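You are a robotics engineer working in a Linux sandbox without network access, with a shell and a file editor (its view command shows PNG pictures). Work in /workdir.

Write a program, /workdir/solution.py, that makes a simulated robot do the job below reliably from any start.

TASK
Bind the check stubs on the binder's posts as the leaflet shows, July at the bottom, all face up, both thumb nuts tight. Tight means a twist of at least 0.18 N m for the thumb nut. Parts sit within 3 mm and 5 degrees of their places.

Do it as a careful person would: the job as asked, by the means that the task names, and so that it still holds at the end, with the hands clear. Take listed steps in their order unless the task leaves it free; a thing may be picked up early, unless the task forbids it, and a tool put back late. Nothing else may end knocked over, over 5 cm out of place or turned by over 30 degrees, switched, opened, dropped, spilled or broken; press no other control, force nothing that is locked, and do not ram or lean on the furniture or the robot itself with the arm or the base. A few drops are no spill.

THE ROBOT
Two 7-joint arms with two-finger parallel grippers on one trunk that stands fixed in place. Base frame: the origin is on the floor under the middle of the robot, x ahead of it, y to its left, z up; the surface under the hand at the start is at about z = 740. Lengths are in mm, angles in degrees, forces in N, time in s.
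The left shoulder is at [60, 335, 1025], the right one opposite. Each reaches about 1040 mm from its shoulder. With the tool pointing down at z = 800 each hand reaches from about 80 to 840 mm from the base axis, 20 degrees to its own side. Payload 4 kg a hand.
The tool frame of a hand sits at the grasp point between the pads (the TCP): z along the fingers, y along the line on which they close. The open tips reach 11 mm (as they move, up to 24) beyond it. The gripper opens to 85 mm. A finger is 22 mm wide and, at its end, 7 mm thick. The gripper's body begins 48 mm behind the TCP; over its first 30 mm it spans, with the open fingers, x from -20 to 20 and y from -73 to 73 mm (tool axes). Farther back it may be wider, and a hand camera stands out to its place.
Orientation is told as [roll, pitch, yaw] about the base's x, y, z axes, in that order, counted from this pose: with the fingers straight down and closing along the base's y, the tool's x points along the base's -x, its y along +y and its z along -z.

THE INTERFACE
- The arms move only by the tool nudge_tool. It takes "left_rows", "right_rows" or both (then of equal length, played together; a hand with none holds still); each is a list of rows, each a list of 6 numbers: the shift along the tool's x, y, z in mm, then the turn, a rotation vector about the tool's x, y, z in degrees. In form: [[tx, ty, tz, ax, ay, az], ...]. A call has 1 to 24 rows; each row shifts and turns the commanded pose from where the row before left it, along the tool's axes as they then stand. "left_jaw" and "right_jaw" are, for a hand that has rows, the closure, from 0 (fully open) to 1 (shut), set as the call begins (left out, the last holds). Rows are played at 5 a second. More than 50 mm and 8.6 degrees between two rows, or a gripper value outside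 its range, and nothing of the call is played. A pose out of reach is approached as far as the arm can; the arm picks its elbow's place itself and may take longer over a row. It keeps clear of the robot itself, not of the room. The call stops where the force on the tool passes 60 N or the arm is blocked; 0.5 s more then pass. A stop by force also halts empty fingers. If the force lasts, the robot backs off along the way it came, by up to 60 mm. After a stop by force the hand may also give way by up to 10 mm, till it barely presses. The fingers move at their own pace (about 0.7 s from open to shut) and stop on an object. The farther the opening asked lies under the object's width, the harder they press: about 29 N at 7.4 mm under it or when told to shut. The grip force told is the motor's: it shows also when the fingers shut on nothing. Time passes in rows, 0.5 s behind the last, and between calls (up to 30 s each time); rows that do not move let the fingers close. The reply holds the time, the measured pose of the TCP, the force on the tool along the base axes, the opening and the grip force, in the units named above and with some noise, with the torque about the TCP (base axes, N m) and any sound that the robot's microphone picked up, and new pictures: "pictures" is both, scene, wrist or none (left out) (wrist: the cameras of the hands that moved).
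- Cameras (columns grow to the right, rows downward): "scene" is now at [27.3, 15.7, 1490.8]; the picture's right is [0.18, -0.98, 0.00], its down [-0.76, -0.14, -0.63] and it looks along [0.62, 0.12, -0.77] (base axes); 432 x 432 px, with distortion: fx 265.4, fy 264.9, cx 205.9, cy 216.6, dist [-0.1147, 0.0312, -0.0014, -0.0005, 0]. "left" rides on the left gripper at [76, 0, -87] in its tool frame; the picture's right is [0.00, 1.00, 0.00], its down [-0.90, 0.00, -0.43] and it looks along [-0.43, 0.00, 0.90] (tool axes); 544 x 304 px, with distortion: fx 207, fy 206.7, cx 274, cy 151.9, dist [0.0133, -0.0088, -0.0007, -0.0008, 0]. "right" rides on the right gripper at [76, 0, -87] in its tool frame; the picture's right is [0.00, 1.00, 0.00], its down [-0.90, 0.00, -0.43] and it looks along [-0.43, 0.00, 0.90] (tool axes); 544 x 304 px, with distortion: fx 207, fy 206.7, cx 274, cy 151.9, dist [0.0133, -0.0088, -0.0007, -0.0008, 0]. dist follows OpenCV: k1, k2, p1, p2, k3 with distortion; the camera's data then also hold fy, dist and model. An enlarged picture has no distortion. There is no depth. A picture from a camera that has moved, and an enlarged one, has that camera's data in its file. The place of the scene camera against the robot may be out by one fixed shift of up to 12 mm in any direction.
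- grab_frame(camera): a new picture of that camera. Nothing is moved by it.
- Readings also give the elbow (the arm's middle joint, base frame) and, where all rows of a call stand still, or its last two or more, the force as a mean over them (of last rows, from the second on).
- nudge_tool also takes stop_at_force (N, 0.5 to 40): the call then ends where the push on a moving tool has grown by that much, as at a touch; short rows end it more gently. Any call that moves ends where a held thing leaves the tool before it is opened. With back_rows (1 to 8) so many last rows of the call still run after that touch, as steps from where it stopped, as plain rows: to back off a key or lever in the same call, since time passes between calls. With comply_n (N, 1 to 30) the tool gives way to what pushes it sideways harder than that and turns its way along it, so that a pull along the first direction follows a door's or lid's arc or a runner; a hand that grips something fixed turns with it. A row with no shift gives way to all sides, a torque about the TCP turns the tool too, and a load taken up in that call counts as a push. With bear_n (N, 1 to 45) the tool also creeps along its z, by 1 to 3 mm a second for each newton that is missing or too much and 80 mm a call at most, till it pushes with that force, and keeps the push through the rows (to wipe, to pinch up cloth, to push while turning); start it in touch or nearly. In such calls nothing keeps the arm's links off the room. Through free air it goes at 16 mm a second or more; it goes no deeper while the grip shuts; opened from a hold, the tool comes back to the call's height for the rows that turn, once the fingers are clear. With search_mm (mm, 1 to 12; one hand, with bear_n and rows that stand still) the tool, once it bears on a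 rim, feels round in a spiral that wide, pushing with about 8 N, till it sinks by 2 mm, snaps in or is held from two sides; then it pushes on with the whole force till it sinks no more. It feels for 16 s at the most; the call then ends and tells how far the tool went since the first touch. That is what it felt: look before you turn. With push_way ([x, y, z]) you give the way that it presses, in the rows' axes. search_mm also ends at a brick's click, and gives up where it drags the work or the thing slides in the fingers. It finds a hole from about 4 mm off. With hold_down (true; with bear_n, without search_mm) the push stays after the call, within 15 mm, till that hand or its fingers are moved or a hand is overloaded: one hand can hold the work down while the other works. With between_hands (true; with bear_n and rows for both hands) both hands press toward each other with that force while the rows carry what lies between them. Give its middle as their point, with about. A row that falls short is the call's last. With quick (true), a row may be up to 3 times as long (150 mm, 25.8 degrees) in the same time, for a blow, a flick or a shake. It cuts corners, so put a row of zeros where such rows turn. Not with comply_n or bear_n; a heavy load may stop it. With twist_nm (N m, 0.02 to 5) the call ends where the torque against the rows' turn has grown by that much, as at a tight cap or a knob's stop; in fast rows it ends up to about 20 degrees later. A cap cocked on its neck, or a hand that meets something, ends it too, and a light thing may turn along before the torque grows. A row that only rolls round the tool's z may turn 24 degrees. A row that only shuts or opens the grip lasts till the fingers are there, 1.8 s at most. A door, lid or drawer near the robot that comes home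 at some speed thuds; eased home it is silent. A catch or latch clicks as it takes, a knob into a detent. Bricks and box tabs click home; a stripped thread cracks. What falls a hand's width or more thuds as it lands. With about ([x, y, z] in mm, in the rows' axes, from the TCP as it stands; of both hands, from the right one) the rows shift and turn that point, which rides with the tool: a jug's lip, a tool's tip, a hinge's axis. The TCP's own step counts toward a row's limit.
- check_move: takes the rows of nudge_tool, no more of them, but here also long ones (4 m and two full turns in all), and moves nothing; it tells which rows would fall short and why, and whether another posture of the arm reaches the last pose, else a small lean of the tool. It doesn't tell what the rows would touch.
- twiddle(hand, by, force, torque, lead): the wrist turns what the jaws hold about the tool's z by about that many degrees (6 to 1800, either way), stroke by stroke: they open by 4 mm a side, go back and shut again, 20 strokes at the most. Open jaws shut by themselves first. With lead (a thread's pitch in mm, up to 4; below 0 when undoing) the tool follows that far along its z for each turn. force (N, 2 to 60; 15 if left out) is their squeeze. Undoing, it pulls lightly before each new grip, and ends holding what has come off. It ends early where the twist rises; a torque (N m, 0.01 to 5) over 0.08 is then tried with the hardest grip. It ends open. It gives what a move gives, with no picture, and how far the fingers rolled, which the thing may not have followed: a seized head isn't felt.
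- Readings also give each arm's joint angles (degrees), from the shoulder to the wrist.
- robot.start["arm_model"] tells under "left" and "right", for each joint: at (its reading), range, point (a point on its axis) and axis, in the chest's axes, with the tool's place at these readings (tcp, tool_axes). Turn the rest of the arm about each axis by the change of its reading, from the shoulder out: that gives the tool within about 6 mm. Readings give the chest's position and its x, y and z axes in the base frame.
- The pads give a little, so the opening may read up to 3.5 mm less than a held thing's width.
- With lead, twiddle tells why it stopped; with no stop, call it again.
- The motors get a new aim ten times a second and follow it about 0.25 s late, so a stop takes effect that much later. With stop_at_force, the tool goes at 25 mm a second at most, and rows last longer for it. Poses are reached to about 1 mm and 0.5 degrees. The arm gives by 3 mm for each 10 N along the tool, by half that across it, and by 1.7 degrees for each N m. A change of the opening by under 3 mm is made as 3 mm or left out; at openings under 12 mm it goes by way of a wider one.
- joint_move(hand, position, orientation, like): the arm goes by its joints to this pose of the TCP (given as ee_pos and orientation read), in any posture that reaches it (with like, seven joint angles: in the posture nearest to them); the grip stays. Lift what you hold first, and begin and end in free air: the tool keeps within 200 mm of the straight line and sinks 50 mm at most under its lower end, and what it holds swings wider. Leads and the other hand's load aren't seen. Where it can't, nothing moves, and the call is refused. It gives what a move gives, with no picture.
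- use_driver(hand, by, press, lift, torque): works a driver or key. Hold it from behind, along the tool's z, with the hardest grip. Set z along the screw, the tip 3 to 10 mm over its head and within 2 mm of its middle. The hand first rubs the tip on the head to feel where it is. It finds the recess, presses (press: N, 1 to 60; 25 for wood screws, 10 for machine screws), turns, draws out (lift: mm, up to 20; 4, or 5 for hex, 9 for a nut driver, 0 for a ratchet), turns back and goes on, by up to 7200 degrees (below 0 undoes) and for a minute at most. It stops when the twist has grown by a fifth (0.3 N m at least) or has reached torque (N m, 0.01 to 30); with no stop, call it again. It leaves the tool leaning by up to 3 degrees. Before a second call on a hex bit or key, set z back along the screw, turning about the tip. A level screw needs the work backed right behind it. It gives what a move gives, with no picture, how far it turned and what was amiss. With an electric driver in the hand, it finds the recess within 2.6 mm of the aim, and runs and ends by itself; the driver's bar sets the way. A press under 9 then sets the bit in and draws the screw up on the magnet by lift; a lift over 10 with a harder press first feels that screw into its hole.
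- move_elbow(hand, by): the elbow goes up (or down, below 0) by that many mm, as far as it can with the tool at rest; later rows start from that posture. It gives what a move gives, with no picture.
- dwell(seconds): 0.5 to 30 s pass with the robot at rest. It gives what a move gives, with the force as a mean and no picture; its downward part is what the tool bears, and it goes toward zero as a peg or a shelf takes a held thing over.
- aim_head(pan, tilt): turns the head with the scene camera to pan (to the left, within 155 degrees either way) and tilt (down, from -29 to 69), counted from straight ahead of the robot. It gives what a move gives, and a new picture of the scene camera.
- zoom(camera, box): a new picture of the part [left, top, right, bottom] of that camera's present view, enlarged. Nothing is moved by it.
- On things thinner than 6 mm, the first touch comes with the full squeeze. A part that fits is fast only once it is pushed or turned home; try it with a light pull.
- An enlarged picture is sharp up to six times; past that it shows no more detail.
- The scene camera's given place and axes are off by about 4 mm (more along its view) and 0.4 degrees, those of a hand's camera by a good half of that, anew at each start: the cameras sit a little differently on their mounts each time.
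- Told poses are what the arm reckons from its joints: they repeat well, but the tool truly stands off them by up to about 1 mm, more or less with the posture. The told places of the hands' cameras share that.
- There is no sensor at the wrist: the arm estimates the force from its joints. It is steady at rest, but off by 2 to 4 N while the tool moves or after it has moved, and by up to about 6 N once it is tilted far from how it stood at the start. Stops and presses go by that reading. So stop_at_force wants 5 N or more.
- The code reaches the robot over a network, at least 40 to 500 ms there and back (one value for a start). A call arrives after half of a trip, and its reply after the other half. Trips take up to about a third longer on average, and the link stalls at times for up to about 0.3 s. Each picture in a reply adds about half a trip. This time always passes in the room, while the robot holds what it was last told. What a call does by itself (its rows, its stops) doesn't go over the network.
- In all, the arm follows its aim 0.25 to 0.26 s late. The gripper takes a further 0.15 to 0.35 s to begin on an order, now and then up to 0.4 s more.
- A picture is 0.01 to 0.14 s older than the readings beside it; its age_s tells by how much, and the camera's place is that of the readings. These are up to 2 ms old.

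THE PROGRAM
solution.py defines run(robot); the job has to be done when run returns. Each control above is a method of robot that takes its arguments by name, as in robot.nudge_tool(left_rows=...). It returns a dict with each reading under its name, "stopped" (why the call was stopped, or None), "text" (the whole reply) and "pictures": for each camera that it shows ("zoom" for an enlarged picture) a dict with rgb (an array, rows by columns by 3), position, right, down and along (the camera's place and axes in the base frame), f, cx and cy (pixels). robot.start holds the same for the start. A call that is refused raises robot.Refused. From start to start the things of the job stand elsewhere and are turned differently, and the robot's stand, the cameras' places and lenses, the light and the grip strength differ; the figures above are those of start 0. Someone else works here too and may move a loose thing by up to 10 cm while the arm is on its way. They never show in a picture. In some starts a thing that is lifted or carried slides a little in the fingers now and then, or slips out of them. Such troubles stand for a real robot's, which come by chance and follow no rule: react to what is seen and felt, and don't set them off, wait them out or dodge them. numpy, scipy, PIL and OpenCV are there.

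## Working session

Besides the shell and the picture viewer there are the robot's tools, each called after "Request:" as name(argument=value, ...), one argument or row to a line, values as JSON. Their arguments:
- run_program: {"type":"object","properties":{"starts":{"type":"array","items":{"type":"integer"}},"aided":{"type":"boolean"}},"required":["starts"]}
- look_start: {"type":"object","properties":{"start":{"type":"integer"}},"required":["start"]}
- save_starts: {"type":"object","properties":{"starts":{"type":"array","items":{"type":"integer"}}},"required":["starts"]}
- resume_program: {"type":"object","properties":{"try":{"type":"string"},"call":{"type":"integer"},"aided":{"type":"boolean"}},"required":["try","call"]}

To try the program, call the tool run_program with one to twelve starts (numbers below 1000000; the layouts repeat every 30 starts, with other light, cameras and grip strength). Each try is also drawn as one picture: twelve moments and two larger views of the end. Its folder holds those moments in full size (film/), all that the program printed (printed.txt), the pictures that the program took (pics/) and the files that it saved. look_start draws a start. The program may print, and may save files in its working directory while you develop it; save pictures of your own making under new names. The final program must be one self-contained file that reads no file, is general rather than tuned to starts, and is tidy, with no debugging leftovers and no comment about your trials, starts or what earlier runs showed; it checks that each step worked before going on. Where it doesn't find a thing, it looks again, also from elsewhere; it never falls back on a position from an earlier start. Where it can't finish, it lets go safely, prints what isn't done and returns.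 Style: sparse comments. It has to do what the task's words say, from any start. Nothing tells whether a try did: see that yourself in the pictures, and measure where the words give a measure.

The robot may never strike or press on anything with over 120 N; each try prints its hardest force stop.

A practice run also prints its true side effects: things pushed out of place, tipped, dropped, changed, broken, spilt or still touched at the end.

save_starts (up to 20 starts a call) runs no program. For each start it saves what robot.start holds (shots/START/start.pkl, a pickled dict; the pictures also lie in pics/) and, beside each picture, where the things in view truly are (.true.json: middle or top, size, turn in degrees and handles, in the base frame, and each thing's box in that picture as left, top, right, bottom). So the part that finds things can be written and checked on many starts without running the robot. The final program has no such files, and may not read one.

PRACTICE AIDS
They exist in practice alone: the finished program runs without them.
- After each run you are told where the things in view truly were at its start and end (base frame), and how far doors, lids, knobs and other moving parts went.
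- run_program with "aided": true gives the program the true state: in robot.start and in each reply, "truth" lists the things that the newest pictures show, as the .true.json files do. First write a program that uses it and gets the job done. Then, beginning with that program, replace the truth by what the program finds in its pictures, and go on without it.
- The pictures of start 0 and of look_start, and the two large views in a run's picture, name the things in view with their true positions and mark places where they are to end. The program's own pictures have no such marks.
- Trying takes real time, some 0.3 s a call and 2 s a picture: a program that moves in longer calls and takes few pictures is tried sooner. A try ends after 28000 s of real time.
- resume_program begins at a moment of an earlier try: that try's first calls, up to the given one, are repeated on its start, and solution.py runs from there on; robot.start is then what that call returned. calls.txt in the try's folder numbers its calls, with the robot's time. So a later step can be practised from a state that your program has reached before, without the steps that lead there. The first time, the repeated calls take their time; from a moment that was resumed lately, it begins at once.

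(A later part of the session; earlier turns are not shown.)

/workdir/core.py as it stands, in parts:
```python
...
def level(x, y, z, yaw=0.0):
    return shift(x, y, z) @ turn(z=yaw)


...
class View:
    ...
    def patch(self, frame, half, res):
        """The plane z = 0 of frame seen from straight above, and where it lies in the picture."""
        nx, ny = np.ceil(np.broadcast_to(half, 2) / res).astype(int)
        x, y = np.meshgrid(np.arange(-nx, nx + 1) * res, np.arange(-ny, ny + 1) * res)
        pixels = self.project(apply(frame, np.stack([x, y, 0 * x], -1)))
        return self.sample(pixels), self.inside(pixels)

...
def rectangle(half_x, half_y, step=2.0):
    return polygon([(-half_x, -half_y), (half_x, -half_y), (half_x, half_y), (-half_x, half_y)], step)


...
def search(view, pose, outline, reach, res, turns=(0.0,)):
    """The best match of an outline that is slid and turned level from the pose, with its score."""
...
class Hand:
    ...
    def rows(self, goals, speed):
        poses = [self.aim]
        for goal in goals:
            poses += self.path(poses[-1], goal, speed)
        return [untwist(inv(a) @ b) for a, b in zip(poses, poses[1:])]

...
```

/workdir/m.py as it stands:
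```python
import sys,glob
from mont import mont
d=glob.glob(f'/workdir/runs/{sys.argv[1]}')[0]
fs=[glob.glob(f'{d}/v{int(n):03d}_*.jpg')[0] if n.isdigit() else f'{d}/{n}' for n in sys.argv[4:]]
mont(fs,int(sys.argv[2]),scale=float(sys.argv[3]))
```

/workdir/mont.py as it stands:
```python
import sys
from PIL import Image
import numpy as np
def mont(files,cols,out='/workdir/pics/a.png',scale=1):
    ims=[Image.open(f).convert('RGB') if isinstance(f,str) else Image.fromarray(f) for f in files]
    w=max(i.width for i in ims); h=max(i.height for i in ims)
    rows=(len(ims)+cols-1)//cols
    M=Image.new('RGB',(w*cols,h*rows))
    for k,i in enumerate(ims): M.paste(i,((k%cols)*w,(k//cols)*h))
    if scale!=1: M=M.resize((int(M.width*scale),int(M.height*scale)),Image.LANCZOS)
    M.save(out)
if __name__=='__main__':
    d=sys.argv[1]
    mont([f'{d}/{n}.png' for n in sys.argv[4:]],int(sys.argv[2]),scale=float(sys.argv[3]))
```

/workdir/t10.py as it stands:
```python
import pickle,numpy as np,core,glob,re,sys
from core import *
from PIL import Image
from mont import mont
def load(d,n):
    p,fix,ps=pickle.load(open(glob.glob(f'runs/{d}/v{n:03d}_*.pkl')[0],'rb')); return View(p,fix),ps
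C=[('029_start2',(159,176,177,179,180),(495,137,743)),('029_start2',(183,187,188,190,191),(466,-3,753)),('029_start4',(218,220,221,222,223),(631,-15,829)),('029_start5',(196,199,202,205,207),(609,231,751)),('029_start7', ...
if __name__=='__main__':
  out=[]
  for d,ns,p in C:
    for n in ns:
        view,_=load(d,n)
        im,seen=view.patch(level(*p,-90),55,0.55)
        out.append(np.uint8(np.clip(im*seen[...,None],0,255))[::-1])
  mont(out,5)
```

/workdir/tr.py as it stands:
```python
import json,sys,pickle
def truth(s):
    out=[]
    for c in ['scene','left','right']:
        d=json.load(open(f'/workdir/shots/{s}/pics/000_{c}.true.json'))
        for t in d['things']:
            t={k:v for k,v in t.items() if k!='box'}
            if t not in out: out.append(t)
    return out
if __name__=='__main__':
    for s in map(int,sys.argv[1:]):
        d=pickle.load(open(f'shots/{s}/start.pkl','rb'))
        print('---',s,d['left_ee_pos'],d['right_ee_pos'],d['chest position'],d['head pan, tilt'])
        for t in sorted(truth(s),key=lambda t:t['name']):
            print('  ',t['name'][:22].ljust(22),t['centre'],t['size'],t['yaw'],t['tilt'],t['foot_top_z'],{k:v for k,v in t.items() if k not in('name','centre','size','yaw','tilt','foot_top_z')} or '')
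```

Request:
run_program(
  starts=[4,7,8,9],
  aided=true,
)

```text
start 4: the program ran to its end; ended at 3501 s after 1798 calls; force stops 0; side effects: none; picture: runs/030_start4/film.png
truly, at the start (base frame, mm): binder back middle [624.0, -3.0, 790.0], turned -104.0 degrees; july stub bundle middle [570.0, -344.0, 757.0], turned -88.0 degrees; august stub bundle middle [478.0, 350.0, 757.0], turned -90.0 degrees; september stub bundle middle [478.0, -190.0, 757.0], turned -92.0 degrees; third quarter divider middle [570.0, 190.0, 753.0], turned -87.0 degrees; october stub bundle middle [570.0, 350.0, 757.0], turned -89.0 degrees; november stub bundle middle [478.0, -344.0, 757.0], turned -91.0 degrees; december stub bundle middle [478.0, 196.0, 757.0], turned -93.0 degrees; fourth quarter divider middle [570.0, -196.0, 753.0], turned -88.0 degrees; binder cover middle [662.0, 350.0, 754.0], turned -90.0 degrees; post washer middle [659.0, 125.0, 747.0], turned -164.0 degrees; post washer middle [733.0, 297.0, 743.0], turned 170.0 degrees; thumb nut middle [761.0, -307.0, 747.0], turned -86.0 degrees; thumb nut middle [681.0, -316.0, 751.0], turned -80.0 degrees; right stub tray middle [570.0, -270.0, 746.0], turned -90.0 degrees; left stub tray middle [570.0, 270.0, 746.0], turned -90.0 degrees
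truly, at the end (base frame, mm): binder back middle [627.0, -8.0, 790.0], turned -109.0 degrees; july stub bundle middle [627.0, -8.0, 753.0], turned -109.0 degrees; august stub bundle middle [627.0, -8.0, 764.0], turned -109.0 degrees; september stub bundle middle [627.0, -8.0, 775.0], turned -109.0 degrees; third quarter divider middle [625.0, -13.0, 782.0], turned -109.0 degrees; october stub bundle middle [627.0, -8.0, 788.0], turned -109.0 degrees; november stub bundle middle [626.0, -8.0, 799.0], turned -109.0 degrees; december stub bundle middle [627.0, -8.0, 810.0], turned -109.0 degrees; binder cover middle [626.0, -8.0, 819.0], turned -109.0 degrees; post washer middle [629.0, -51.0, 825.0], turned 171.0 degrees; thumb nut middle [655.0, 24.0, 834.0], turned -173.0 degrees; thumb nut middle [629.0, -51.0, 840.0], turned 87.0 degrees; right stub tray middle [569.0, -273.0, 746.0], turned -91.0 degrees; left stub tray middle [570.0, 270.0, 746.0], turned -90.0 degrees
ok July s flip 238
ok third  beside 630
ok Novemb beside 138
ok cover near 407
ok washer way 93
ok washer beside 373
ok thumb  edge 92
ok thumb  near 375

start 7: the program ran to its end; ended at 3771 s after 1809 calls; force stops 0; side effects: none; picture: runs/030_start7/film.png
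truly, at the start (base frame, mm): binder back middle [533.0, 62.0, 790.0], turned -160.0 degrees; july stub bundle middle [512.0, -273.0, 757.0], turned -89.0 degrees; august stub bundle middle [416.0, 395.0, 757.0], turned -92.0 degrees; september stub bundle middle [422.0, -118.0, 757.0], turned -93.0 degrees; third quarter divider middle [503.0, 232.0, 753.0], turned -89.0 degrees; october stub bundle middle [508.0, 392.0, 757.0], turned -91.0 degrees; november stub bundle middle [420.0, -272.0, 757.0], turned -92.0 degrees; december stub bundle middle [411.0, 241.0, 757.0], turned -95.0 degrees; fourth quarter divider middle [514.0, -125.0, 753.0], turned -89.0 degrees; binder cover middle [600.0, 389.0, 754.0], turned -92.0 degrees; post washer middle [664.0, 226.0, 743.0], turned 109.0 degrees; post washer middle [742.0, 356.0, 743.0], turned 39.0 degrees; thumb nut middle [753.0, -276.0, 747.0], turned 123.0 degrees; thumb nut middle [608.0, -306.0, 751.0], turned 177.0 degrees; right stub tray middle [513.0, -199.0, 746.0], turned -91.0 degrees; left stub tray middle [506.0, 312.0, 746.0], turned -92.0 degrees
truly, at the end (base frame, mm): binder back middle [535.0, 60.0, 790.0], turned -160.0 degrees; august stub bundle middle [536.0, 60.0, 764.0], turned -159.0 degrees; september stub bundle middle [535.0, 60.0, 775.0], turned -160.0 degrees; third quarter divider middle [530.0, 59.0, 782.0], turned -160.0 degrees; october stub bundle middle [536.0, 61.0, 788.0], turned -160.0 degrees; november stub bundle middle [587.0, -10.0, 745.0], turned 179.0 degrees; december stub bundle middle [536.0, 61.0, 799.0], turned -160.0 degrees; fourth quarter divider middle [529.0, 58.0, 806.0], turned -160.0 degrees; binder cover middle [536.0, -46.0, 752.0], turned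 177.0 degrees; post washer middle [503.0, 32.0, 810.0], turned 78.0 degrees; post washer middle [578.0, 60.0, 810.0], turned -16.0 degrees; thumb nut middle [578.0, 59.0, 834.0], turned 153.0 degrees; thumb nut middle [513.0, -2.0, 752.0], turned -91.0 degrees; left stub tray middle [505.0, 312.0, 746.0], turned -92.0 degrees; right stub tray middle [514.0, -197.0, 746.0], turned -91.0 degrees
ok July s flip 138
ok third  flip 181
GAVE UP Novemb beside the November stubs could not be put on
GAVE UP cover near the cover could not be put on
ok washer beside 87
ok washer way 372
ok thumb  near 97
GAVE UP thumb  the thumb nut is not to be seen

start 8: the program ran to its end; ended at 2145 s after 1216 calls; force stops 1, the hardest at 86 N; side effects: none; picture: runs/030_start8/film.png
truly, at the start (base frame, mm): binder back middle [522.0, -64.0, 790.0], turned -81.0 degrees; july stub bundle middle [498.0, -409.0, 757.0], turned -90.0 degrees; august stub bundle middle [418.0, 286.0, 757.0], turned -92.0 degrees; september stub bundle middle [411.0, -252.0, 757.0], turned -94.0 degrees; third quarter divider middle [504.0, 122.0, 753.0], turned -89.0 degrees; october stub bundle middle [510.0, 282.0, 757.0], turned -91.0 degrees; november stub bundle middle [406.0, -406.0, 757.0], turned -93.0 degrees; december stub bundle middle [412.0, 132.0, 757.0], turned -95.0 degrees; fourth quarter divider middle [503.0, -261.0, 753.0], turned -90.0 degrees; binder cover middle [602.0, 279.0, 754.0], turned -92.0 degrees; post washer middle [741.0, 210.0, 743.0], turned 85.0 degrees; post washer middle [699.0, 228.0, 743.0], turned -65.0 degrees; thumb nut middle [601.0, -214.0, 751.0], turned -36.0 degrees; thumb nut middle [555.0, -416.0, 751.0], turned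 88.0 degrees; right stub tray middle [500.0, -335.0, 746.0], turned -92.0 degrees; left stub tray middle [507.0, 202.0, 746.0], turned -92.0 degrees
truly, at the end (base frame, mm): binder back middle [524.0, -66.0, 790.0], turned -83.0 degrees; july stub bundle middle [525.0, -65.0, 753.0], turned -83.0 degrees; august stub bundle middle [524.0, -65.0, 764.0], turned -83.0 degrees; september stub bundle middle [524.0, -66.0, 775.0], turned -84.0 degrees; third quarter divider middle [524.0, -72.0, 781.0], turned -84.0 degrees; october stub bundle middle [524.0, -66.0, 788.0], turned -84.0 degrees; november stub bundle middle [524.0, -66.0, 799.0], turned -84.0 degrees; december stub bundle middle [524.0, -65.0, 810.0], turned -84.0 degrees; fourth quarter divider middle [525.0, -72.0, 816.0], turned -84.0 degrees; binder cover middle [524.0, -65.0, 819.0], turned -84.0 degrees; post washer middle [535.0, -24.0, 824.0], turned 54.0 degrees; post washer middle [544.0, -104.0, 824.0], turned -134.0 degrees; thumb nut middle [545.0, -104.0, 834.0], turned 62.0 degrees; thumb nut middle [536.0, -24.0, 834.0], turned -111.0 degrees; right stub tray middle [500.0, -335.0, 746.0], turned -92.0 degrees; left stub tray middle [507.0, 202.0, 746.0], turned -92.0 degrees
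ok July s flip 313
ok third  flip 162
ok Novemb beside 126
ok cover sight 165
ok washer way 82
ok washer way 148
ok thumb  flip 129
ok thumb  flip 93

start 9: the program ran to its end; ended at 2351 s after 1081 calls; force stops 0; side effects: none; picture: runs/030_start9/film.png
truly, at the start (base frame, mm): binder back middle [479.0, 57.0, 790.0], turned 141.0 degrees; july stub bundle middle [460.0, -324.0, 757.0], turned -94.0 degrees; august stub bundle middle [369.0, 407.0, 757.0], turned -93.0 degrees; september stub bundle middle [384.0, -162.0, 757.0], turned -98.0 degrees; third quarter divider middle [454.0, 243.0, 753.0], turned -90.0 degrees; october stub bundle middle [461.0, 403.0, 757.0], turned -92.0 degrees; november stub bundle middle [368.0, -315.0, 757.0], turned -97.0 degrees; december stub bundle middle [362.0, 253.0, 757.0], turned -96.0 degrees; fourth quarter divider middle [475.0, -177.0, 753.0], turned -94.0 degrees; binder cover middle [553.0, 399.0, 754.0], turned -93.0 degrees; post washer middle [763.0, 290.0, 743.0], turned -108.0 degrees; post washer middle [644.0, 231.0, 743.0], turned 102.0 degrees; thumb nut middle [592.0, -162.0, 751.0], turned 20.0 degrees; thumb nut middle [561.0, -245.0, 751.0], turned -73.0 degrees; left stub tray middle [458.0, 323.0, 746.0], turned -93.0 degrees; right stub tray middle [467.0, -251.0, 746.0], turned -96.0 degrees
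truly, at the end (base frame, mm): binder back middle [480.0, 56.0, 790.0], turned 137.0 degrees; july stub bundle middle [480.0, 56.0, 753.0], turned 137.0 degrees; august stub bundle middle [480.0, 56.0, 764.0], turned 137.0 degrees; september stub bundle middle [480.0, 55.0, 775.0], turned 137.0 degrees; third quarter divider middle [476.0, 60.0, 781.0], turned 137.0 degrees; october stub bundle middle [480.0, 56.0, 788.0], turned 137.0 degrees; november stub bundle middle [480.0, 56.0, 799.0], turned 137.0 degrees; december stub bundle middle [481.0, 56.0, 810.0], turned 137.0 degrees; fourth quarter divider middle [475.0, 60.0, 816.0], turned 137.0 degrees; binder cover middle [480.0, 56.0, 819.0], turned 137.0 degrees; post washer middle [499.0, 17.0, 824.0], turned -141.0 degrees; thumb nut middle [499.0, 17.0, 834.0], turned -76.0 degrees; thumb nut middle [440.0, 71.0, 834.0], turned 134.0 degrees; left stub tray middle [458.0, 323.0, 746.0], turned -93.0 degrees; right stub tray middle [467.0, -251.0, 746.0], turned -96.0 degrees
ok July s flip 195
ok third  flip 192
ok Novemb beside 137
ok cover near 161
ok washer beside 91
ok washer near 261
ok thumb  edge 112
ok thumb  edge 257
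```

```bash
cd /workdir && cat > lg.py <<'E'
import sys,re,glob
d=glob.glob(f'/workdir/runs/{sys.argv[1]}')[0]; t0,t1=float(sys.argv[2]),float(sys.argv[3]); skip=sys.argv[4] if len(sys.argv)>4 else 'seated|sight|tip|locate|print|colour|missed|held|miss|enter'
t=0
for l in open(d+'/log.txt'):
    m=re.match(r'\s*([\d.]+) (\S+)',l)
    if not m: continue
    if float(m.group(1))>0: t=float(m.group(1))
    if t0<=t<=t1 and not re.fullmatch(skip,m.group(2)):
        l=re.sub(r'stopped in row \d+ \(\w+ hand\): the force on the tool changed.*','TOUCH',l.strip()).replace('Trying again: ','')
        l=re.sub(r'(\d{3})\.\d',r'\1',l)
        print(l[:int(sys.argv[5]) if len(sys.argv)>5 else 150])
E
for s in 4 7 8 9; do echo == $s; grep -E "INJECT|PRINT|GAVEUP" runs/030_start$s/log.txt | sed -e 's/Trying again: //; s/PRINT //; s/ the / /g; s/INJECT/\nINJECT/' | awk '{printf "%s; ", $0} END {print ""}' | sed -e 's/\.[0-9] / /g; s/  */ /g; s/; ; /\n/g; s/quarter divider/div/g; s/stubs //g' | cut -c1-520; done
```

```text
== 4
 84 ; INJECT July flip ; 126 injected ; 164 stopped in row 16 (right hand): held thing left tool; commanded ; 336 stopped in row 9 (left hand): held thing left tool; commanded po ; 389 no grip on August ; 419 way to August is blocked ; 451 August was hemmed in ; 481 way to August is blocked ; 510 way to August is blocked ; 542 August was hemmed in ; 702 ; INJECT third div beside ; 707 stopped in row 9 (left hand): held thing left tool; commanded po ; 842 third div was hemmed in ; 957 way to third div is blocked ; 9
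== 7
 91 ; INJECT July flip ; 93 stopped in row 5 (right hand): held thing left tool; commanded p ; 154 July slipped out ; 291 September slipped out ; 372 ; INJECT third div flip ; 410 injected ; 558 stopped in row 6 (left hand): held thing left tool; commanded po ; 641 October is not in place ; 734 ; INJECT November beside ; 743 injected ; 792 November was hemmed in ; 859 November was hemmed in ; 901 no grip on November ; 944 no grip on November ; 982 November was hemmed in ; 1051 no grip on November ; 1094 no grip on 
== 8
 85 ; INJECT July flip ; 126 injected ; 151 way to July is blocked ; 169 way to July is blocked ; 190 July was hemmed in ; 277 way to July is blocked ; 302 way to July is blocked ; 330 July was hemmed in ; 476 ; INJECT third div flip ; 513 injected ; 672 ; INJECT November beside ; 681 injected ; 714 November was hemmed in ; 895 ; INJECT cover sight ; 904 injected ; 940 cover was hemmed in ; 1061 ; INJECT washer way ; 1063 stopped in row 4 (left hand): held thing left tool; commanded po ; 1130 stopped in row 21 (lef
== 9
 100 ; INJECT July flip ; 141 injected ; 404 ; INJECT third div flip ; 445 injected ; 637 ; INJECT November beside ; 649 injected ; 698 November was hemmed in ; 881 ; INJECT cover near ; 892 injected ; 937 cover was hemmed in ; 1050 ; INJECT washer beside ; 1060 injected ; 1124 way to washer is blocked ; 1198 no grip on washer ; 1231 ; INJECT washer near ; 1238 injected ; 1285 way to washer is blocked ; 1396 ; INJECT thumb nut edge ; 1413 injected ; 1641 ; INJECT thumb nut edge ; 1652 injected ; 
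```

```bash
cd /workdir && python lg.py 030_start8 100 335 | head -50; echo; grep -n "force" runs/030_start8/calls.txt | head -3; grep -nE "86|passes" runs/030_start8/log.txt | grep -i force | cut -c1-300 | head
```

```text
102 handed 54.1 [-1.20 0.50 -2.10] 54.1 [4.90 -1.70 2.60] v023
126 set down [502 -412 763 -88.0 0.00] [501 -383 787 93.8 22.5] [-0.40 -0.80 -0.50]
126 PRINT injected
126 TROUBLE   TRUE [510 -417 757 91.0 166]
143 far July stubs [511 -417 762 -89.4 13.5] v027
146 near [511 -416 761 -89.4 13.9] v028
151 down 8.76 [-2.00 -0.50 3.30] TOUCH
151 PRINT the way to the July stubs is blocked
151 TROUBLE   TRUE [509 -417 757 91.0 166]
162 far July stubs [510 -417 762 -89.5 14.3] v032
164 near [511 -417 761 -89.5 14.2] v033
169 down 7.00 [-1.80 -0.90 3.20] TOUCH
169 PRINT the way to the July stubs is blocked
169 TROUBLE   TRUE [509 -417 757 91.0 165]
180 far July stubs [510 -416 763 -89.3 14.7] v037
188 drag [510 -416 763 -89.3 14.7] [-17.3 10.00 0.00] [510 -413 787 175 0.00] -1.09
190 dragged [494 -403 786 175 0.20] [1.40 -2.60 3.90] -
190 PRINT the July stubs was hemmed in
190 TROUBLE   TRUE [505 -417 757 88.0 180]
201 far July stubs [505 -416 764 -92.0 0.67] v041
204 near [505 -416 762 -92.0 1.10] v042
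210 down 0.00 [-2.00 -0.80 2.90] -
213 shut 54.1 33.4 [-1.50 -1.10 2.70]
232 handed 54.1 [-0.20 1.00 0.10] 54.1 [3.60 -2.40 1.10] v043
255 set down [502 -412 763 92.0 0.00] [501 -383 787 -86.1 22.6] [0.20 -1.30 0.80]
270 far July stubs [512 -422 764 89.7 12.6] v044
272 near [512 -422 761 90.4 14.0] v045
277 down 12.4 [-1.90 -0.30 2.70] TOUCH
277 PRINT the way to the July stubs is blocked
277 TROUBLE   TRUE [510 -420 756 90.0 14]
295 far July stubs [512 -422 763 89.9 13.3] v049
297 near [512 -421 761 90.4 13.9] v050
302 down 12.0 [-2.60 -1.00 2.80] TOUCH
302 PRINT the way to the July stubs is blocked
302 TROUBLE   TRUE [510 -420 756 90.0 14]
320 far July stubs [512 -422 763 90.0 13.3] v054
328 drag [512 -422 763 90.0 13.3] [-19.3 5.18 0.00] [512 -425 788 173 0.00] -1.29
330 dragged [494 -420 786 173 0.41] [3.40 -2.70 4.40] -
330 PRINT the July stubs was hemmed in
330 TROUBLE   TRUE [495 -417 757 89.0 0]

349: 958.0 down 2.86 [-1.30 -0.80 2.50] stopped in row 9 (right hand): the force on the tool changed by as much as was asked; the  
401:1130.9 missed [527.3 0.29 786.2 64.4 0.00] 100.0 [0.00 0.00 0.00 -0.00 0.00 0.00]  | left joints allow a turn about the tool's z of: [130.0, -290.0] | stops so far: 1, the hardest at 86 N | stopped in row 21 (left hand): the force on the tool passed its limit at 86 N (the readings are from after
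402:1130.9 PRINT Trying again: stopped in row 21 (left hand): the force on the tool passed its limit at 86  
450:1286.0 down -1.77 [-0.90 -1.10 2.70] stopped in row 12 (right hand): the force on the tool changed by as much as was asked; the 
```

```bash
cd /workdir && python lg.py 030_start7 743 1100 | head -60
```

```text
743 PRINT injected
743 TROUBLE   TRUE [546 1.00 751 -161 9]
762 survey [0 0 0 2 0 1 1 2 1] [] v116
779 far November stubs [545 2.05 757 -160 8.62] v117
786 drag [545 2.05 757 -160 8.62] [77.9 -45.0 0.00] [548 3.17 782 -140 0.00] -0.44
792 dragged [626 -40.9 774 -140 0.32] [-2.70 -0.40 5.20] -
792 PRINT the November stubs was hemmed in
792 TROUBLE   TRUE [579 -8.00 745 -176 0]
816 far November stubs - v121
828 survey [0 0 0 2 0 1 1 2 1] [] v122
844 far November stubs [577 -8.12 751 -176 0.51] v123
856 drag [577 -8.12 751 -176 0.00] [35.4 -35.4 0.00] [581 -7.89 775 -142 0.00] -1.08
859 dragged [615 -42.4 774 -142 0.22] [-3.60 2.30 5.00] -
859 PRINT the November stubs was hemmed in
859 TROUBLE   TRUE [585 -13.0 745 179 0]
884 far November stubs [585 -12.3 750 179 0.11] v127
886 near [585 -12.5 750 179 0.34] v128
893 down 0.73 [-0.90 -0.80 3.80] TOUCH
901 shut 58.0 40.9 [-3.00 -3.60 4.10]
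901 PRINT no grip on the November stubs
901 TROUBLE   TRUE [586 -13.0 746 179 0]
927 far November stubs [585 -12.1 750 179 0.20] v132
930 near [585 -12.1 750 179 0.33] v133
936 down 0.74 [-2.30 -1.90 3.20] TOUCH
944 shut 58.0 40.9 [-1.50 -4.00 2.70]
944 PRINT no grip on the November stubs
944 TROUBLE   TRUE [586 -13.0 746 179 0]
970 far November stubs [585 -11.9 750 179 0.21] v137
979 drag [585 -11.9 750 179 0.00] [-0.00 -50.0 0.00] [589 -12.0 774 -143 0.00] 0.07
982 dragged [589 -62.6 770 -143 0.14] [-1.30 -1.70 0.30] -
982 PRINT the November stubs was hemmed in
982 TROUBLE   TRUE [586 -13.0 745 179 0]
1006 far November stubs - v141
1017 survey [0 0 0 2 0 1 1 2 1] [] v142
1033 far November stubs [585 -12.0 750 179 0.04] v143
1036 near [585 -12.0 750 179 0.28] v144
1042 down 0.86 [-1.80 -1.80 4.80] -
1051 shut 58.0 41.4 [-1.70 -4.40 4.80]
1051 PRINT no grip on the November stubs
1051 TROUBLE   TRUE [586 -12.0 746 179 0]
1077 far November stubs [585 -11.0 750 179 0.22] v148
1080 near [585 -11.0 750 179 0.16] v149
1086 down 1.08 [-1.70 -3.20 5.00] -
1094 shut 58.0 40.6 [-2.40 -3.70 3.80]
1094 PRINT no grip on the November stubs
1094 TROUBLE   TRUE [586 -11.0 746 179 0]
```

```bash
cd /workdir && python lg.py 030_start8 1063 1165 "seated|tip|locate|print|colour|missed|held|miss|enter" | head -24; for s in 4 8 9; do grep -A3 -E " drag " runs/030_start$s/log.txt | grep -E " drag |TROUBLE" | sed -e 's/\([0-9][0-9][0-9]\)\.[0-9]/\1/g; s/TROUBLE   TRUE//' | paste - - | cut -c1-170; done
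```

```text
1063 PRINT stopped in row 4 (left hand): the held thing left the tool; the commanded po
1063 TROUBLE   TRUE [669 214 743 -74.0 0] [741 210 743 85.0 0]
1076 sight [522 -64.7 821 -80.4 0.00] 0.59 0.87 v170
1091 far washer [739 209 748 0.00 0.94] v172
1094 near [740 209 746 -0.00 0.75] v173
1099 down 0.84 [-3.90 -0.70 1.70] TOUCH
1102 shut 20.8 33.9 [-2.90 -1.20 2.10]
1115 low 2.08 [-1.90 -2.20 -0.30] 20.8 -
1123 far washer [523 -0.47 735 -170 88.8] v179
1130 PRINT stopped in row 21 (left hand): the force on the tool passed its limit at 86
1130 TROUBLE   TRUE [532 -22.0 824 57.0 0] [532 -22.0 825 57.0 0]
1142 sight [522 -64.6 821 -81.5 0.00] 0.64 0.75 v181
1154 far washer - v183
1159 survey [0 0 0 0 0 1 0 2 0 4 4 4 4] [[668 209 748] [385 -130 758] [962 -499 758] [890 575 758] [558 -420 756] [604 -217 756] [285 416 758] [277 27
 449 drag [536 182 766 -93.3 12.7] [10.0 17.3 0.00] [536 185 790 157 0.00] -1.48 	 451  [544 200 759 -93.0 0]
 540 drag [538 199 765 -89.2 12.8] [17.3 -10.0 0.00] [538 203 790 159 0.00] -0.71 	 542  [554 192 759 -90.0 0]
 838 drag [695 -9.22 742 77.1 0.00] [-0.00 -90.0 0.00] [694 -12.5 766 -148 0.00] -0.86 	1012 drag [696 -32.3 742 78.6 0.00] [-0.00 -70.0 0.00] [695 -35.7 766 -149 0.00] -
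1134 drag [693 -35.1 741 80.8 0.00] [14.1 14.1 0.00] [693 -38.4 766 -149 0.00] -0.51 	1136  [698 -34.0 741 -99.0 180]
1401 drag [690 -17.2 750 -107 0.00] [23.3 86.9 0.00] [691 -13.9 774 -178 0.00] -0.35 	1406  [708 42.0 745 -109 0]
1613 drag [580 37.3 747 -107 9.43] [-70.0 0.00 0.00] [581 40.1 772 160 0.00] 2.02 	1676 drag [580 37.5 747 -107 9.54] [-70.0 0.00 0.00] [581 40.3 772 160 0.00] 1.67 
1740 drag [580 37.4 747 -107 9.54] [-86.9 -23.3 0.00] [581 40.3 772 160 0.00] 1.64 	1803 drag [559 30.0 743 -106 0.00] [-50.0 0.00 0.00] [560 32.8 767 173 0.00] 0.15 
1806  [513 30.0 742 -111 0]	2166 drag [775 17.0 763 82.4 80.7] [-30.3 17.5 0.00] [769 14.9 791 91.1 11.0] 6.72 
2204 drag [782 14.2 747 66.6 85.7] [-43.3 25.0 0.00] [776 12.4 776 91.3 12.5] 30.3 	2621 drag [778 16.7 744 80.9 87.8] [-35.4 -35.4 0.00] [773 13.6 774 91.2 11.5] 25.7 
2654 drag [764 -48.8 764 119 88.4] [-35.0 -60.6 0.00] [761 -50.0 793 -123 7.00] -6.01 	2687 drag [758 -140 753 94.7 86.8] [-20.0 0.00 0.00] [758 -135 782 -99.0 0.50] 5.34
 188 drag [510 -416 763 -89.3 14.7] [-17.3 10.00 0.00] [510 -413 787 175 0.00] -1.09 	 190  [505 -417 757 88.0 180]
 328 drag [512 -422 763 90.0 13.3] [-19.3 5.18 0.00] [512 -425 788 173 0.00] -1.29 	 330  [495 -417 757 89.0 0]
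 711 drag [458 -73.1 751 -80.7 0.00] [-48.3 12.9 0.00] [457 -69.7 776 -141 0.00] -1.46 	 714  [413 -58.0 745 -81.0 0]
 938 drag [428 -46.9 743 104 0.00] [-35.0 0.00 0.00] [428 -49.8 767 -137 0.00] 0.26 	 940 TROUBLE  
 695 drag [440 7.01 751 139 0.00] [-35.4 -35.4 0.00] [443 4.82 775 134 0.00] -1.24 	 698  [409 -24.0 745 137 0]
 935 drag [546 119 749 139 5.86] [9.06 33.8 0.00] [548 117 773 151 0.00] 1.11 	
```

```bash
cd /workdir && cat > t14.py <<'E'
import re,glob,sys
for d in sorted(glob.glob(f'runs/{sys.argv[1]}_*')):
    ms=[];rows=[];cur=None
    for l in open(d+'/log.txt'):
        w=l.split()
        if len(w)<2: continue
        if w[1]=='locate': ms.append(w[2]); up=w[-1]
        elif w[1]=='far' and w[2] in('washer','thumb'):
            m=re.search(r'\[(.*)\]',l); v=re.search(r'v(\d+)',l).group(1)
            cur=[v,w[2][0],ms[-1],'-' if not m else ' '.join(str(round(float(x))) for i,x in enumerate(m.group(1).split()) if i!=3)+(' D' if float(up)<0 else '')]; rows.append(cur); ms=[]
        elif w[1]=='near' and cur:
            m=re.search(r'\[(.*)\]',l); cur+=['|',ms[-1],'-' if not m else str(round(float(m.group(1).split()[4])))+('D' if float(up)<0 else '')]; ms=[]
        elif cur and w[1] in('shut','drag'): cur+=[w[1]+(w[2] if w[1]=='shut' else '')]; cur=None
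        elif w[1]=='far': cur=None; ms=[]
    odd=[r for r in rows if r[3]!='-' and (int(r[3].split()[3])>17 or 'D' in r[3] or float(r[2])<1.5 or not r[-1].startswith('shut'))]
    print(d[5:],len(rows),'looks; rejected merits',sorted(r[2] for r in rows if r[3]=='-')[-3:]); print('; '.join(' '.join(r) for r in odd))
E
python t14.py 030
```

```text
030_start4 33 looks; rejected merits ['0.99', '1.10', '1.11']
262 w 1.61 700 -114 746 86 D | 1.16 85D shut0.00; 267 w 1.67 674 -111 758 85 D | 1.24 84D; 271 w 1.56 701 -120 744 89 D | 0.99 -; 273 w 1.54 758 34 762 80 D | 1.18 80D shut0.00; 277 w 1.61 775 17 763 81 D drag; 280 w 1.51 782 14 748 86 drag; 283 w 1.21 765 40 749 70 | 1.03 -; 291 w 1.62 700 -114 734 87 D | 1.06 -; 296 w 1.32 701 110 747 71 | 1.08 -; 317 t 1.40 605 -11 831 71 | 1.09 -; 319 t 1.17 301 -533 761 71 | 0.82 -; 321 t 1.27 217 466 763 74 | 0.82 -; 330 t 1.22 779 17 745 88 drag; 333 t 1.40 765 -49 764 88 D drag; 336 t 1.25 759 -140 753 87 D drag; 339 t 1.57 772 -112 760 73 | 1.05 -; 341 t 1.17 256 550 762 89 D | 0.87 -; 344 t 1.63 201 -479 744 71 D | 0.96 -; 347 t 1.18 752 38 752 88 | 1.29 90; 351 t 1.22 750 38 752 88 | 1.41 89 shut24.1
030_start7 70 looks; rejected merits ['1.13', '1.14', '1.15']
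302 w 1.21 665 -51 747 89 D | 1.09 -; 304 w 1.77 553 -20 739 84 D | 1.31 84D shut0.00; 308 w 1.76 560 -20 739 84 D | 1.24 84D; 310 w 1.16 419 -35 748 73 | 0.92 -; 312 w 1.66 356 197 745 89 D | 1.34 89D shut0.00; 316 w 1.24 352 202 756 73 | 1.02 -; 323 w 1.44 665 -61 738 89 | 1.19 90; 325 w 1.77 533 -19 739 84 D | 1.27 83D; 329 w 1.52 564 -17 744 86 | 1.18 86; 331 w 1.47 510 -228 746 86 | 1.14 -; 334 w 1.38 665 -55 740 90 | 1.34 90; 338 w 1.59 628 -44 742 89 D | 1.09 -; 362 t 1.19 232 -15 754 83 | 0.92 -; 364 t 1.24 231 -24 763 83 | 0.74 -; 369 t 1.42 575 62 842 7; 370 t 1.23 220 -22 752 84 | 0.90 -; 372 t 1.19 259 276 762 89 | 0.80 -; 374 t 1.24 235 45 757 82 | 1.00 -; 378 t 1.17 299 -62 758 81 | 0.77 -; 380 t 1.26 223 595 761 88 | 1.01 -; 387 t 1.18 247 223 760 89 | 0.68 -; 390 t 1.60 562 -32 764 82 | 1.13 -; 393 t 1.24 301 34 750 90 | 0.86 -; 395 t 1.20 228 2 760 84 | 0.91 -; 400 t 1.25 276 -220 750 88 | 0.84 -; 403 t 1.20 582 166 758 86 D | 1.00 -; 405 t 1.51 575 98 826 89 D | 1.07 -; 408 t 1.42 250 294 747 86 D | 0.82 -; 410 t 1.44 298 -8 746 84 | 1.08 -; 417 t 1.47 574 61 840 10; 418 t 1.18 297 474 758 88 | 0.99 -; 420 t 1.18 259 271 754 88 D | 1.00 -; 422 t 1.26 216 23 754 84 | 1.02 -; 427 t 1.26 214 623 766 90 | 1.02 -; 431 t 1.20 246 222 759 89 | 0.74 -; 433 t 1.26 229 165 767 84 | 0.76 -; 437 t 1.59 562 -32 761 82 | 1.15 -; 440 t 1.28 222 12 748 84 | 0.97 -; 442 t 1.34 302 -6 753 87 | 1.06 -; 449 t 1.40 575 60 841 12; 453 t 1.33 256 295 744 86 D | 0.81 -
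030_start8 14 looks; rejected merits ['0.70', '1.03']
179 w 1.69 523 0 736 89 D; 190 w 1.55 954 -462 752 83; 191 w 1.63 856 537 752 83
030_start9 24 looks; rejected merits ['1.04', '1.12', '1.14']
148 w 1.52 308 187 746 88 D | 1.20 88D; 152 w 1.20 302 188 753 76 | 1.03 -; 154 w 1.64 307 190 754 87 D | 1.11 -; 156 w 1.90 501 20 831 5; 167 w 1.65 307 189 750 87 D | 1.11 -; 169 w 1.35 356 -83 745 72 | 1.26 73; 196 t 1.24 251 220 747 88 | 0.80 -; 203 t 1.30 251 -298 753 87 D | 0.77 -; 205 t 1.32 461 396 756 87 | 1.38 90 shut24.1
```

```bash
cd /workdir && for s in 4 8; do echo == $s; grep -E " (stroke|nut|PRINT) " runs/030_start$s/log.txt | awk -v s=$s '$1>(s==4?2880:1640)' | sed -e 's/Trying again: //' | awk '{ if ($2=="stroke") printf "%s:%s/%s ", $3,$5,$6; else if ($2=="nut") printf "\nNUT z=%s q=%s t=%s ", $9,$10,$1; else printf "\n%s\n", substr($0,1,100)}'; echo; done
```

```text
== 4

NUT z=847.5 q=0.87 t=2887.1 270:0.01/1.50 270:0.01/1.30 270:0.01/1.80 270:0.03/1.50 270:0.01/1.50 270:0.02/1.50 270:0.02/1.50 90:0.03/0.50 90:0.05/0.60 90:0.11/0.90 27:0.14/0.30 27:0.19/0.10 27:0.19/0.20 27:0.20/0.10 27:0.22/3.00 8:0.08/1.10 8:0.02/0.30 8:-0.09/1.10 8:0.41/0.60 
3226.1 PRINT the binder is not to be seen 

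3316.9 PRINT the binder is not to be seen 

3407.9 PRINT the binder is not to be seen 

3499.6 PRINT the binder is not to be seen 

3501.3 PRINT Stopped: a thumb nut does not get tight 

3501.3 PRINT Not done: tightening a thumb nut 

3501.3 PRINT Not done: tightening a thumb nut 

== 8
27:0.01/0.20 27:0.03/0.30 27:0.03/0.30 27:0.04/0.50 27:-0.01/0.40 27:0.05/0.20 27:0.08/0.20 27:0.05/0.30 27:0.09/0.40 27:0.08/0.20 27:0.14/0.40 27:0.13/0.30 27:0.19/0.50 27:0.17/0.40 27:0.30/1.70 
NUT z=841.0 q=0.95 t=1774.5 
NUT z=847.1 q=0.93 t=1782.6 270:0.10/2.20 27:0.04/0.20 270:-0.03/2.10 270:-0.01/1.50 270:0.04/1.70 270:0.06/1.50 270:0.00/1.70 90:0.02/0.60 90:0.01/0.70 90:0.03/0.50 90:0.03/0.40 90:0.09/0.80 27:0.09/0.30 27:0.11/0.10 27:0.04/0.30 27:0.14/0.20 27:0.17/0.30 27:0.15/0.20 27:0.16/0.20 27:0.15/0.60 27:0.32/1.40 8:0.18/0.80 8:0.10/0.80 8:-0.05/1.20 8:-0.18/1.10 8:0.33/1.00 
NUT z=840.0 q=0.82 t=2058.8 
NUT z=840.9 q=0.93 t=2080.5 8:0.24/1.00 8:0.09/1.70 8:-0.06/1.10 8:-0.12/1.50 8:0.44/0.50 
NUT z=840.2 q=0.90 t=2140.9 
```

```bash
cd /workdir && python lg.py 030_start4 3120 3230 "missed" | head -14; python lg.py 030_start4 2870 2890 "missed" | grep sight; python m.py 030_start4 2 0.9 $(python lg.py 030_start4 2870 3200 "missed" | grep " sight " | head -4 | sed -e 's/.* v//')
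```

```text
3123 stroke 8 841 0.02 0.30 [8.40 25.7 30.7] -
3131 stroke 8 841 -0.09 1.10 [10.2 24.4 31.0] -
3138 stroke 8 841 0.41 0.60 [8.90 24.4 31.0] -
3141 sight [626 -9.12 821 -108 0.00] 0.55 0.48 v362
0.0 binder [643 -13.6 840 -109 0.00] 0.49 v363
3159 sight [626 -9.00 821 -108 0.00] 0.57 0.47 v364
0.0 binder - 0.30 v365
0.0 binder - 0.30 v366
0.0 binder - 0.30 v367
0.0 binder - 0.30 v368
0.0 binder - 0.30 v369
3226 PRINT the binder is not to be seen
2881 sight [626 -9.56 821 -108 0.00] 0.53 0.54 v360
```

View /workdir/pics/a.png

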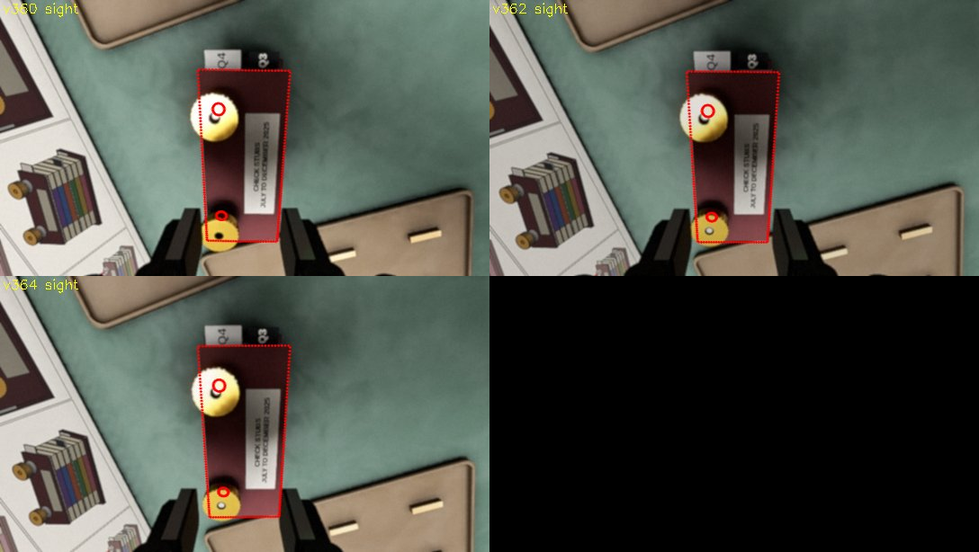

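```bash
cd /workdir && python - <<'E'
from t10 import *
from tr import truth
view,_=load('029_start2',183)
out=[]
for t in truth(2):
    if any(k in t['name'] for k in('july','august','third','cover')):
        p=level(*t['centre'][:2],752,t['yaw'])
        im,s=view.patch(p,(75,40),0.5); im=np.uint8(np.clip(im,0,255)).copy()
        cv2.rectangle(im,(150-125,80-54),(150+125,80+54),(255,0,0),1); out.append(im[::-1]); print(t['name'],t['centre'],t['yaw'])
mont(out[:4],4)
E
```

```text
july stub bundle [493.0, -247.0, 757.0] -89.0
august stub bundle [378.0, 447.0, 757.0] -92.0
third quarter divider [463.0, 284.0, 753.0] -89.0
binder cover [562.0, 440.0, 754.0] -92.0
```

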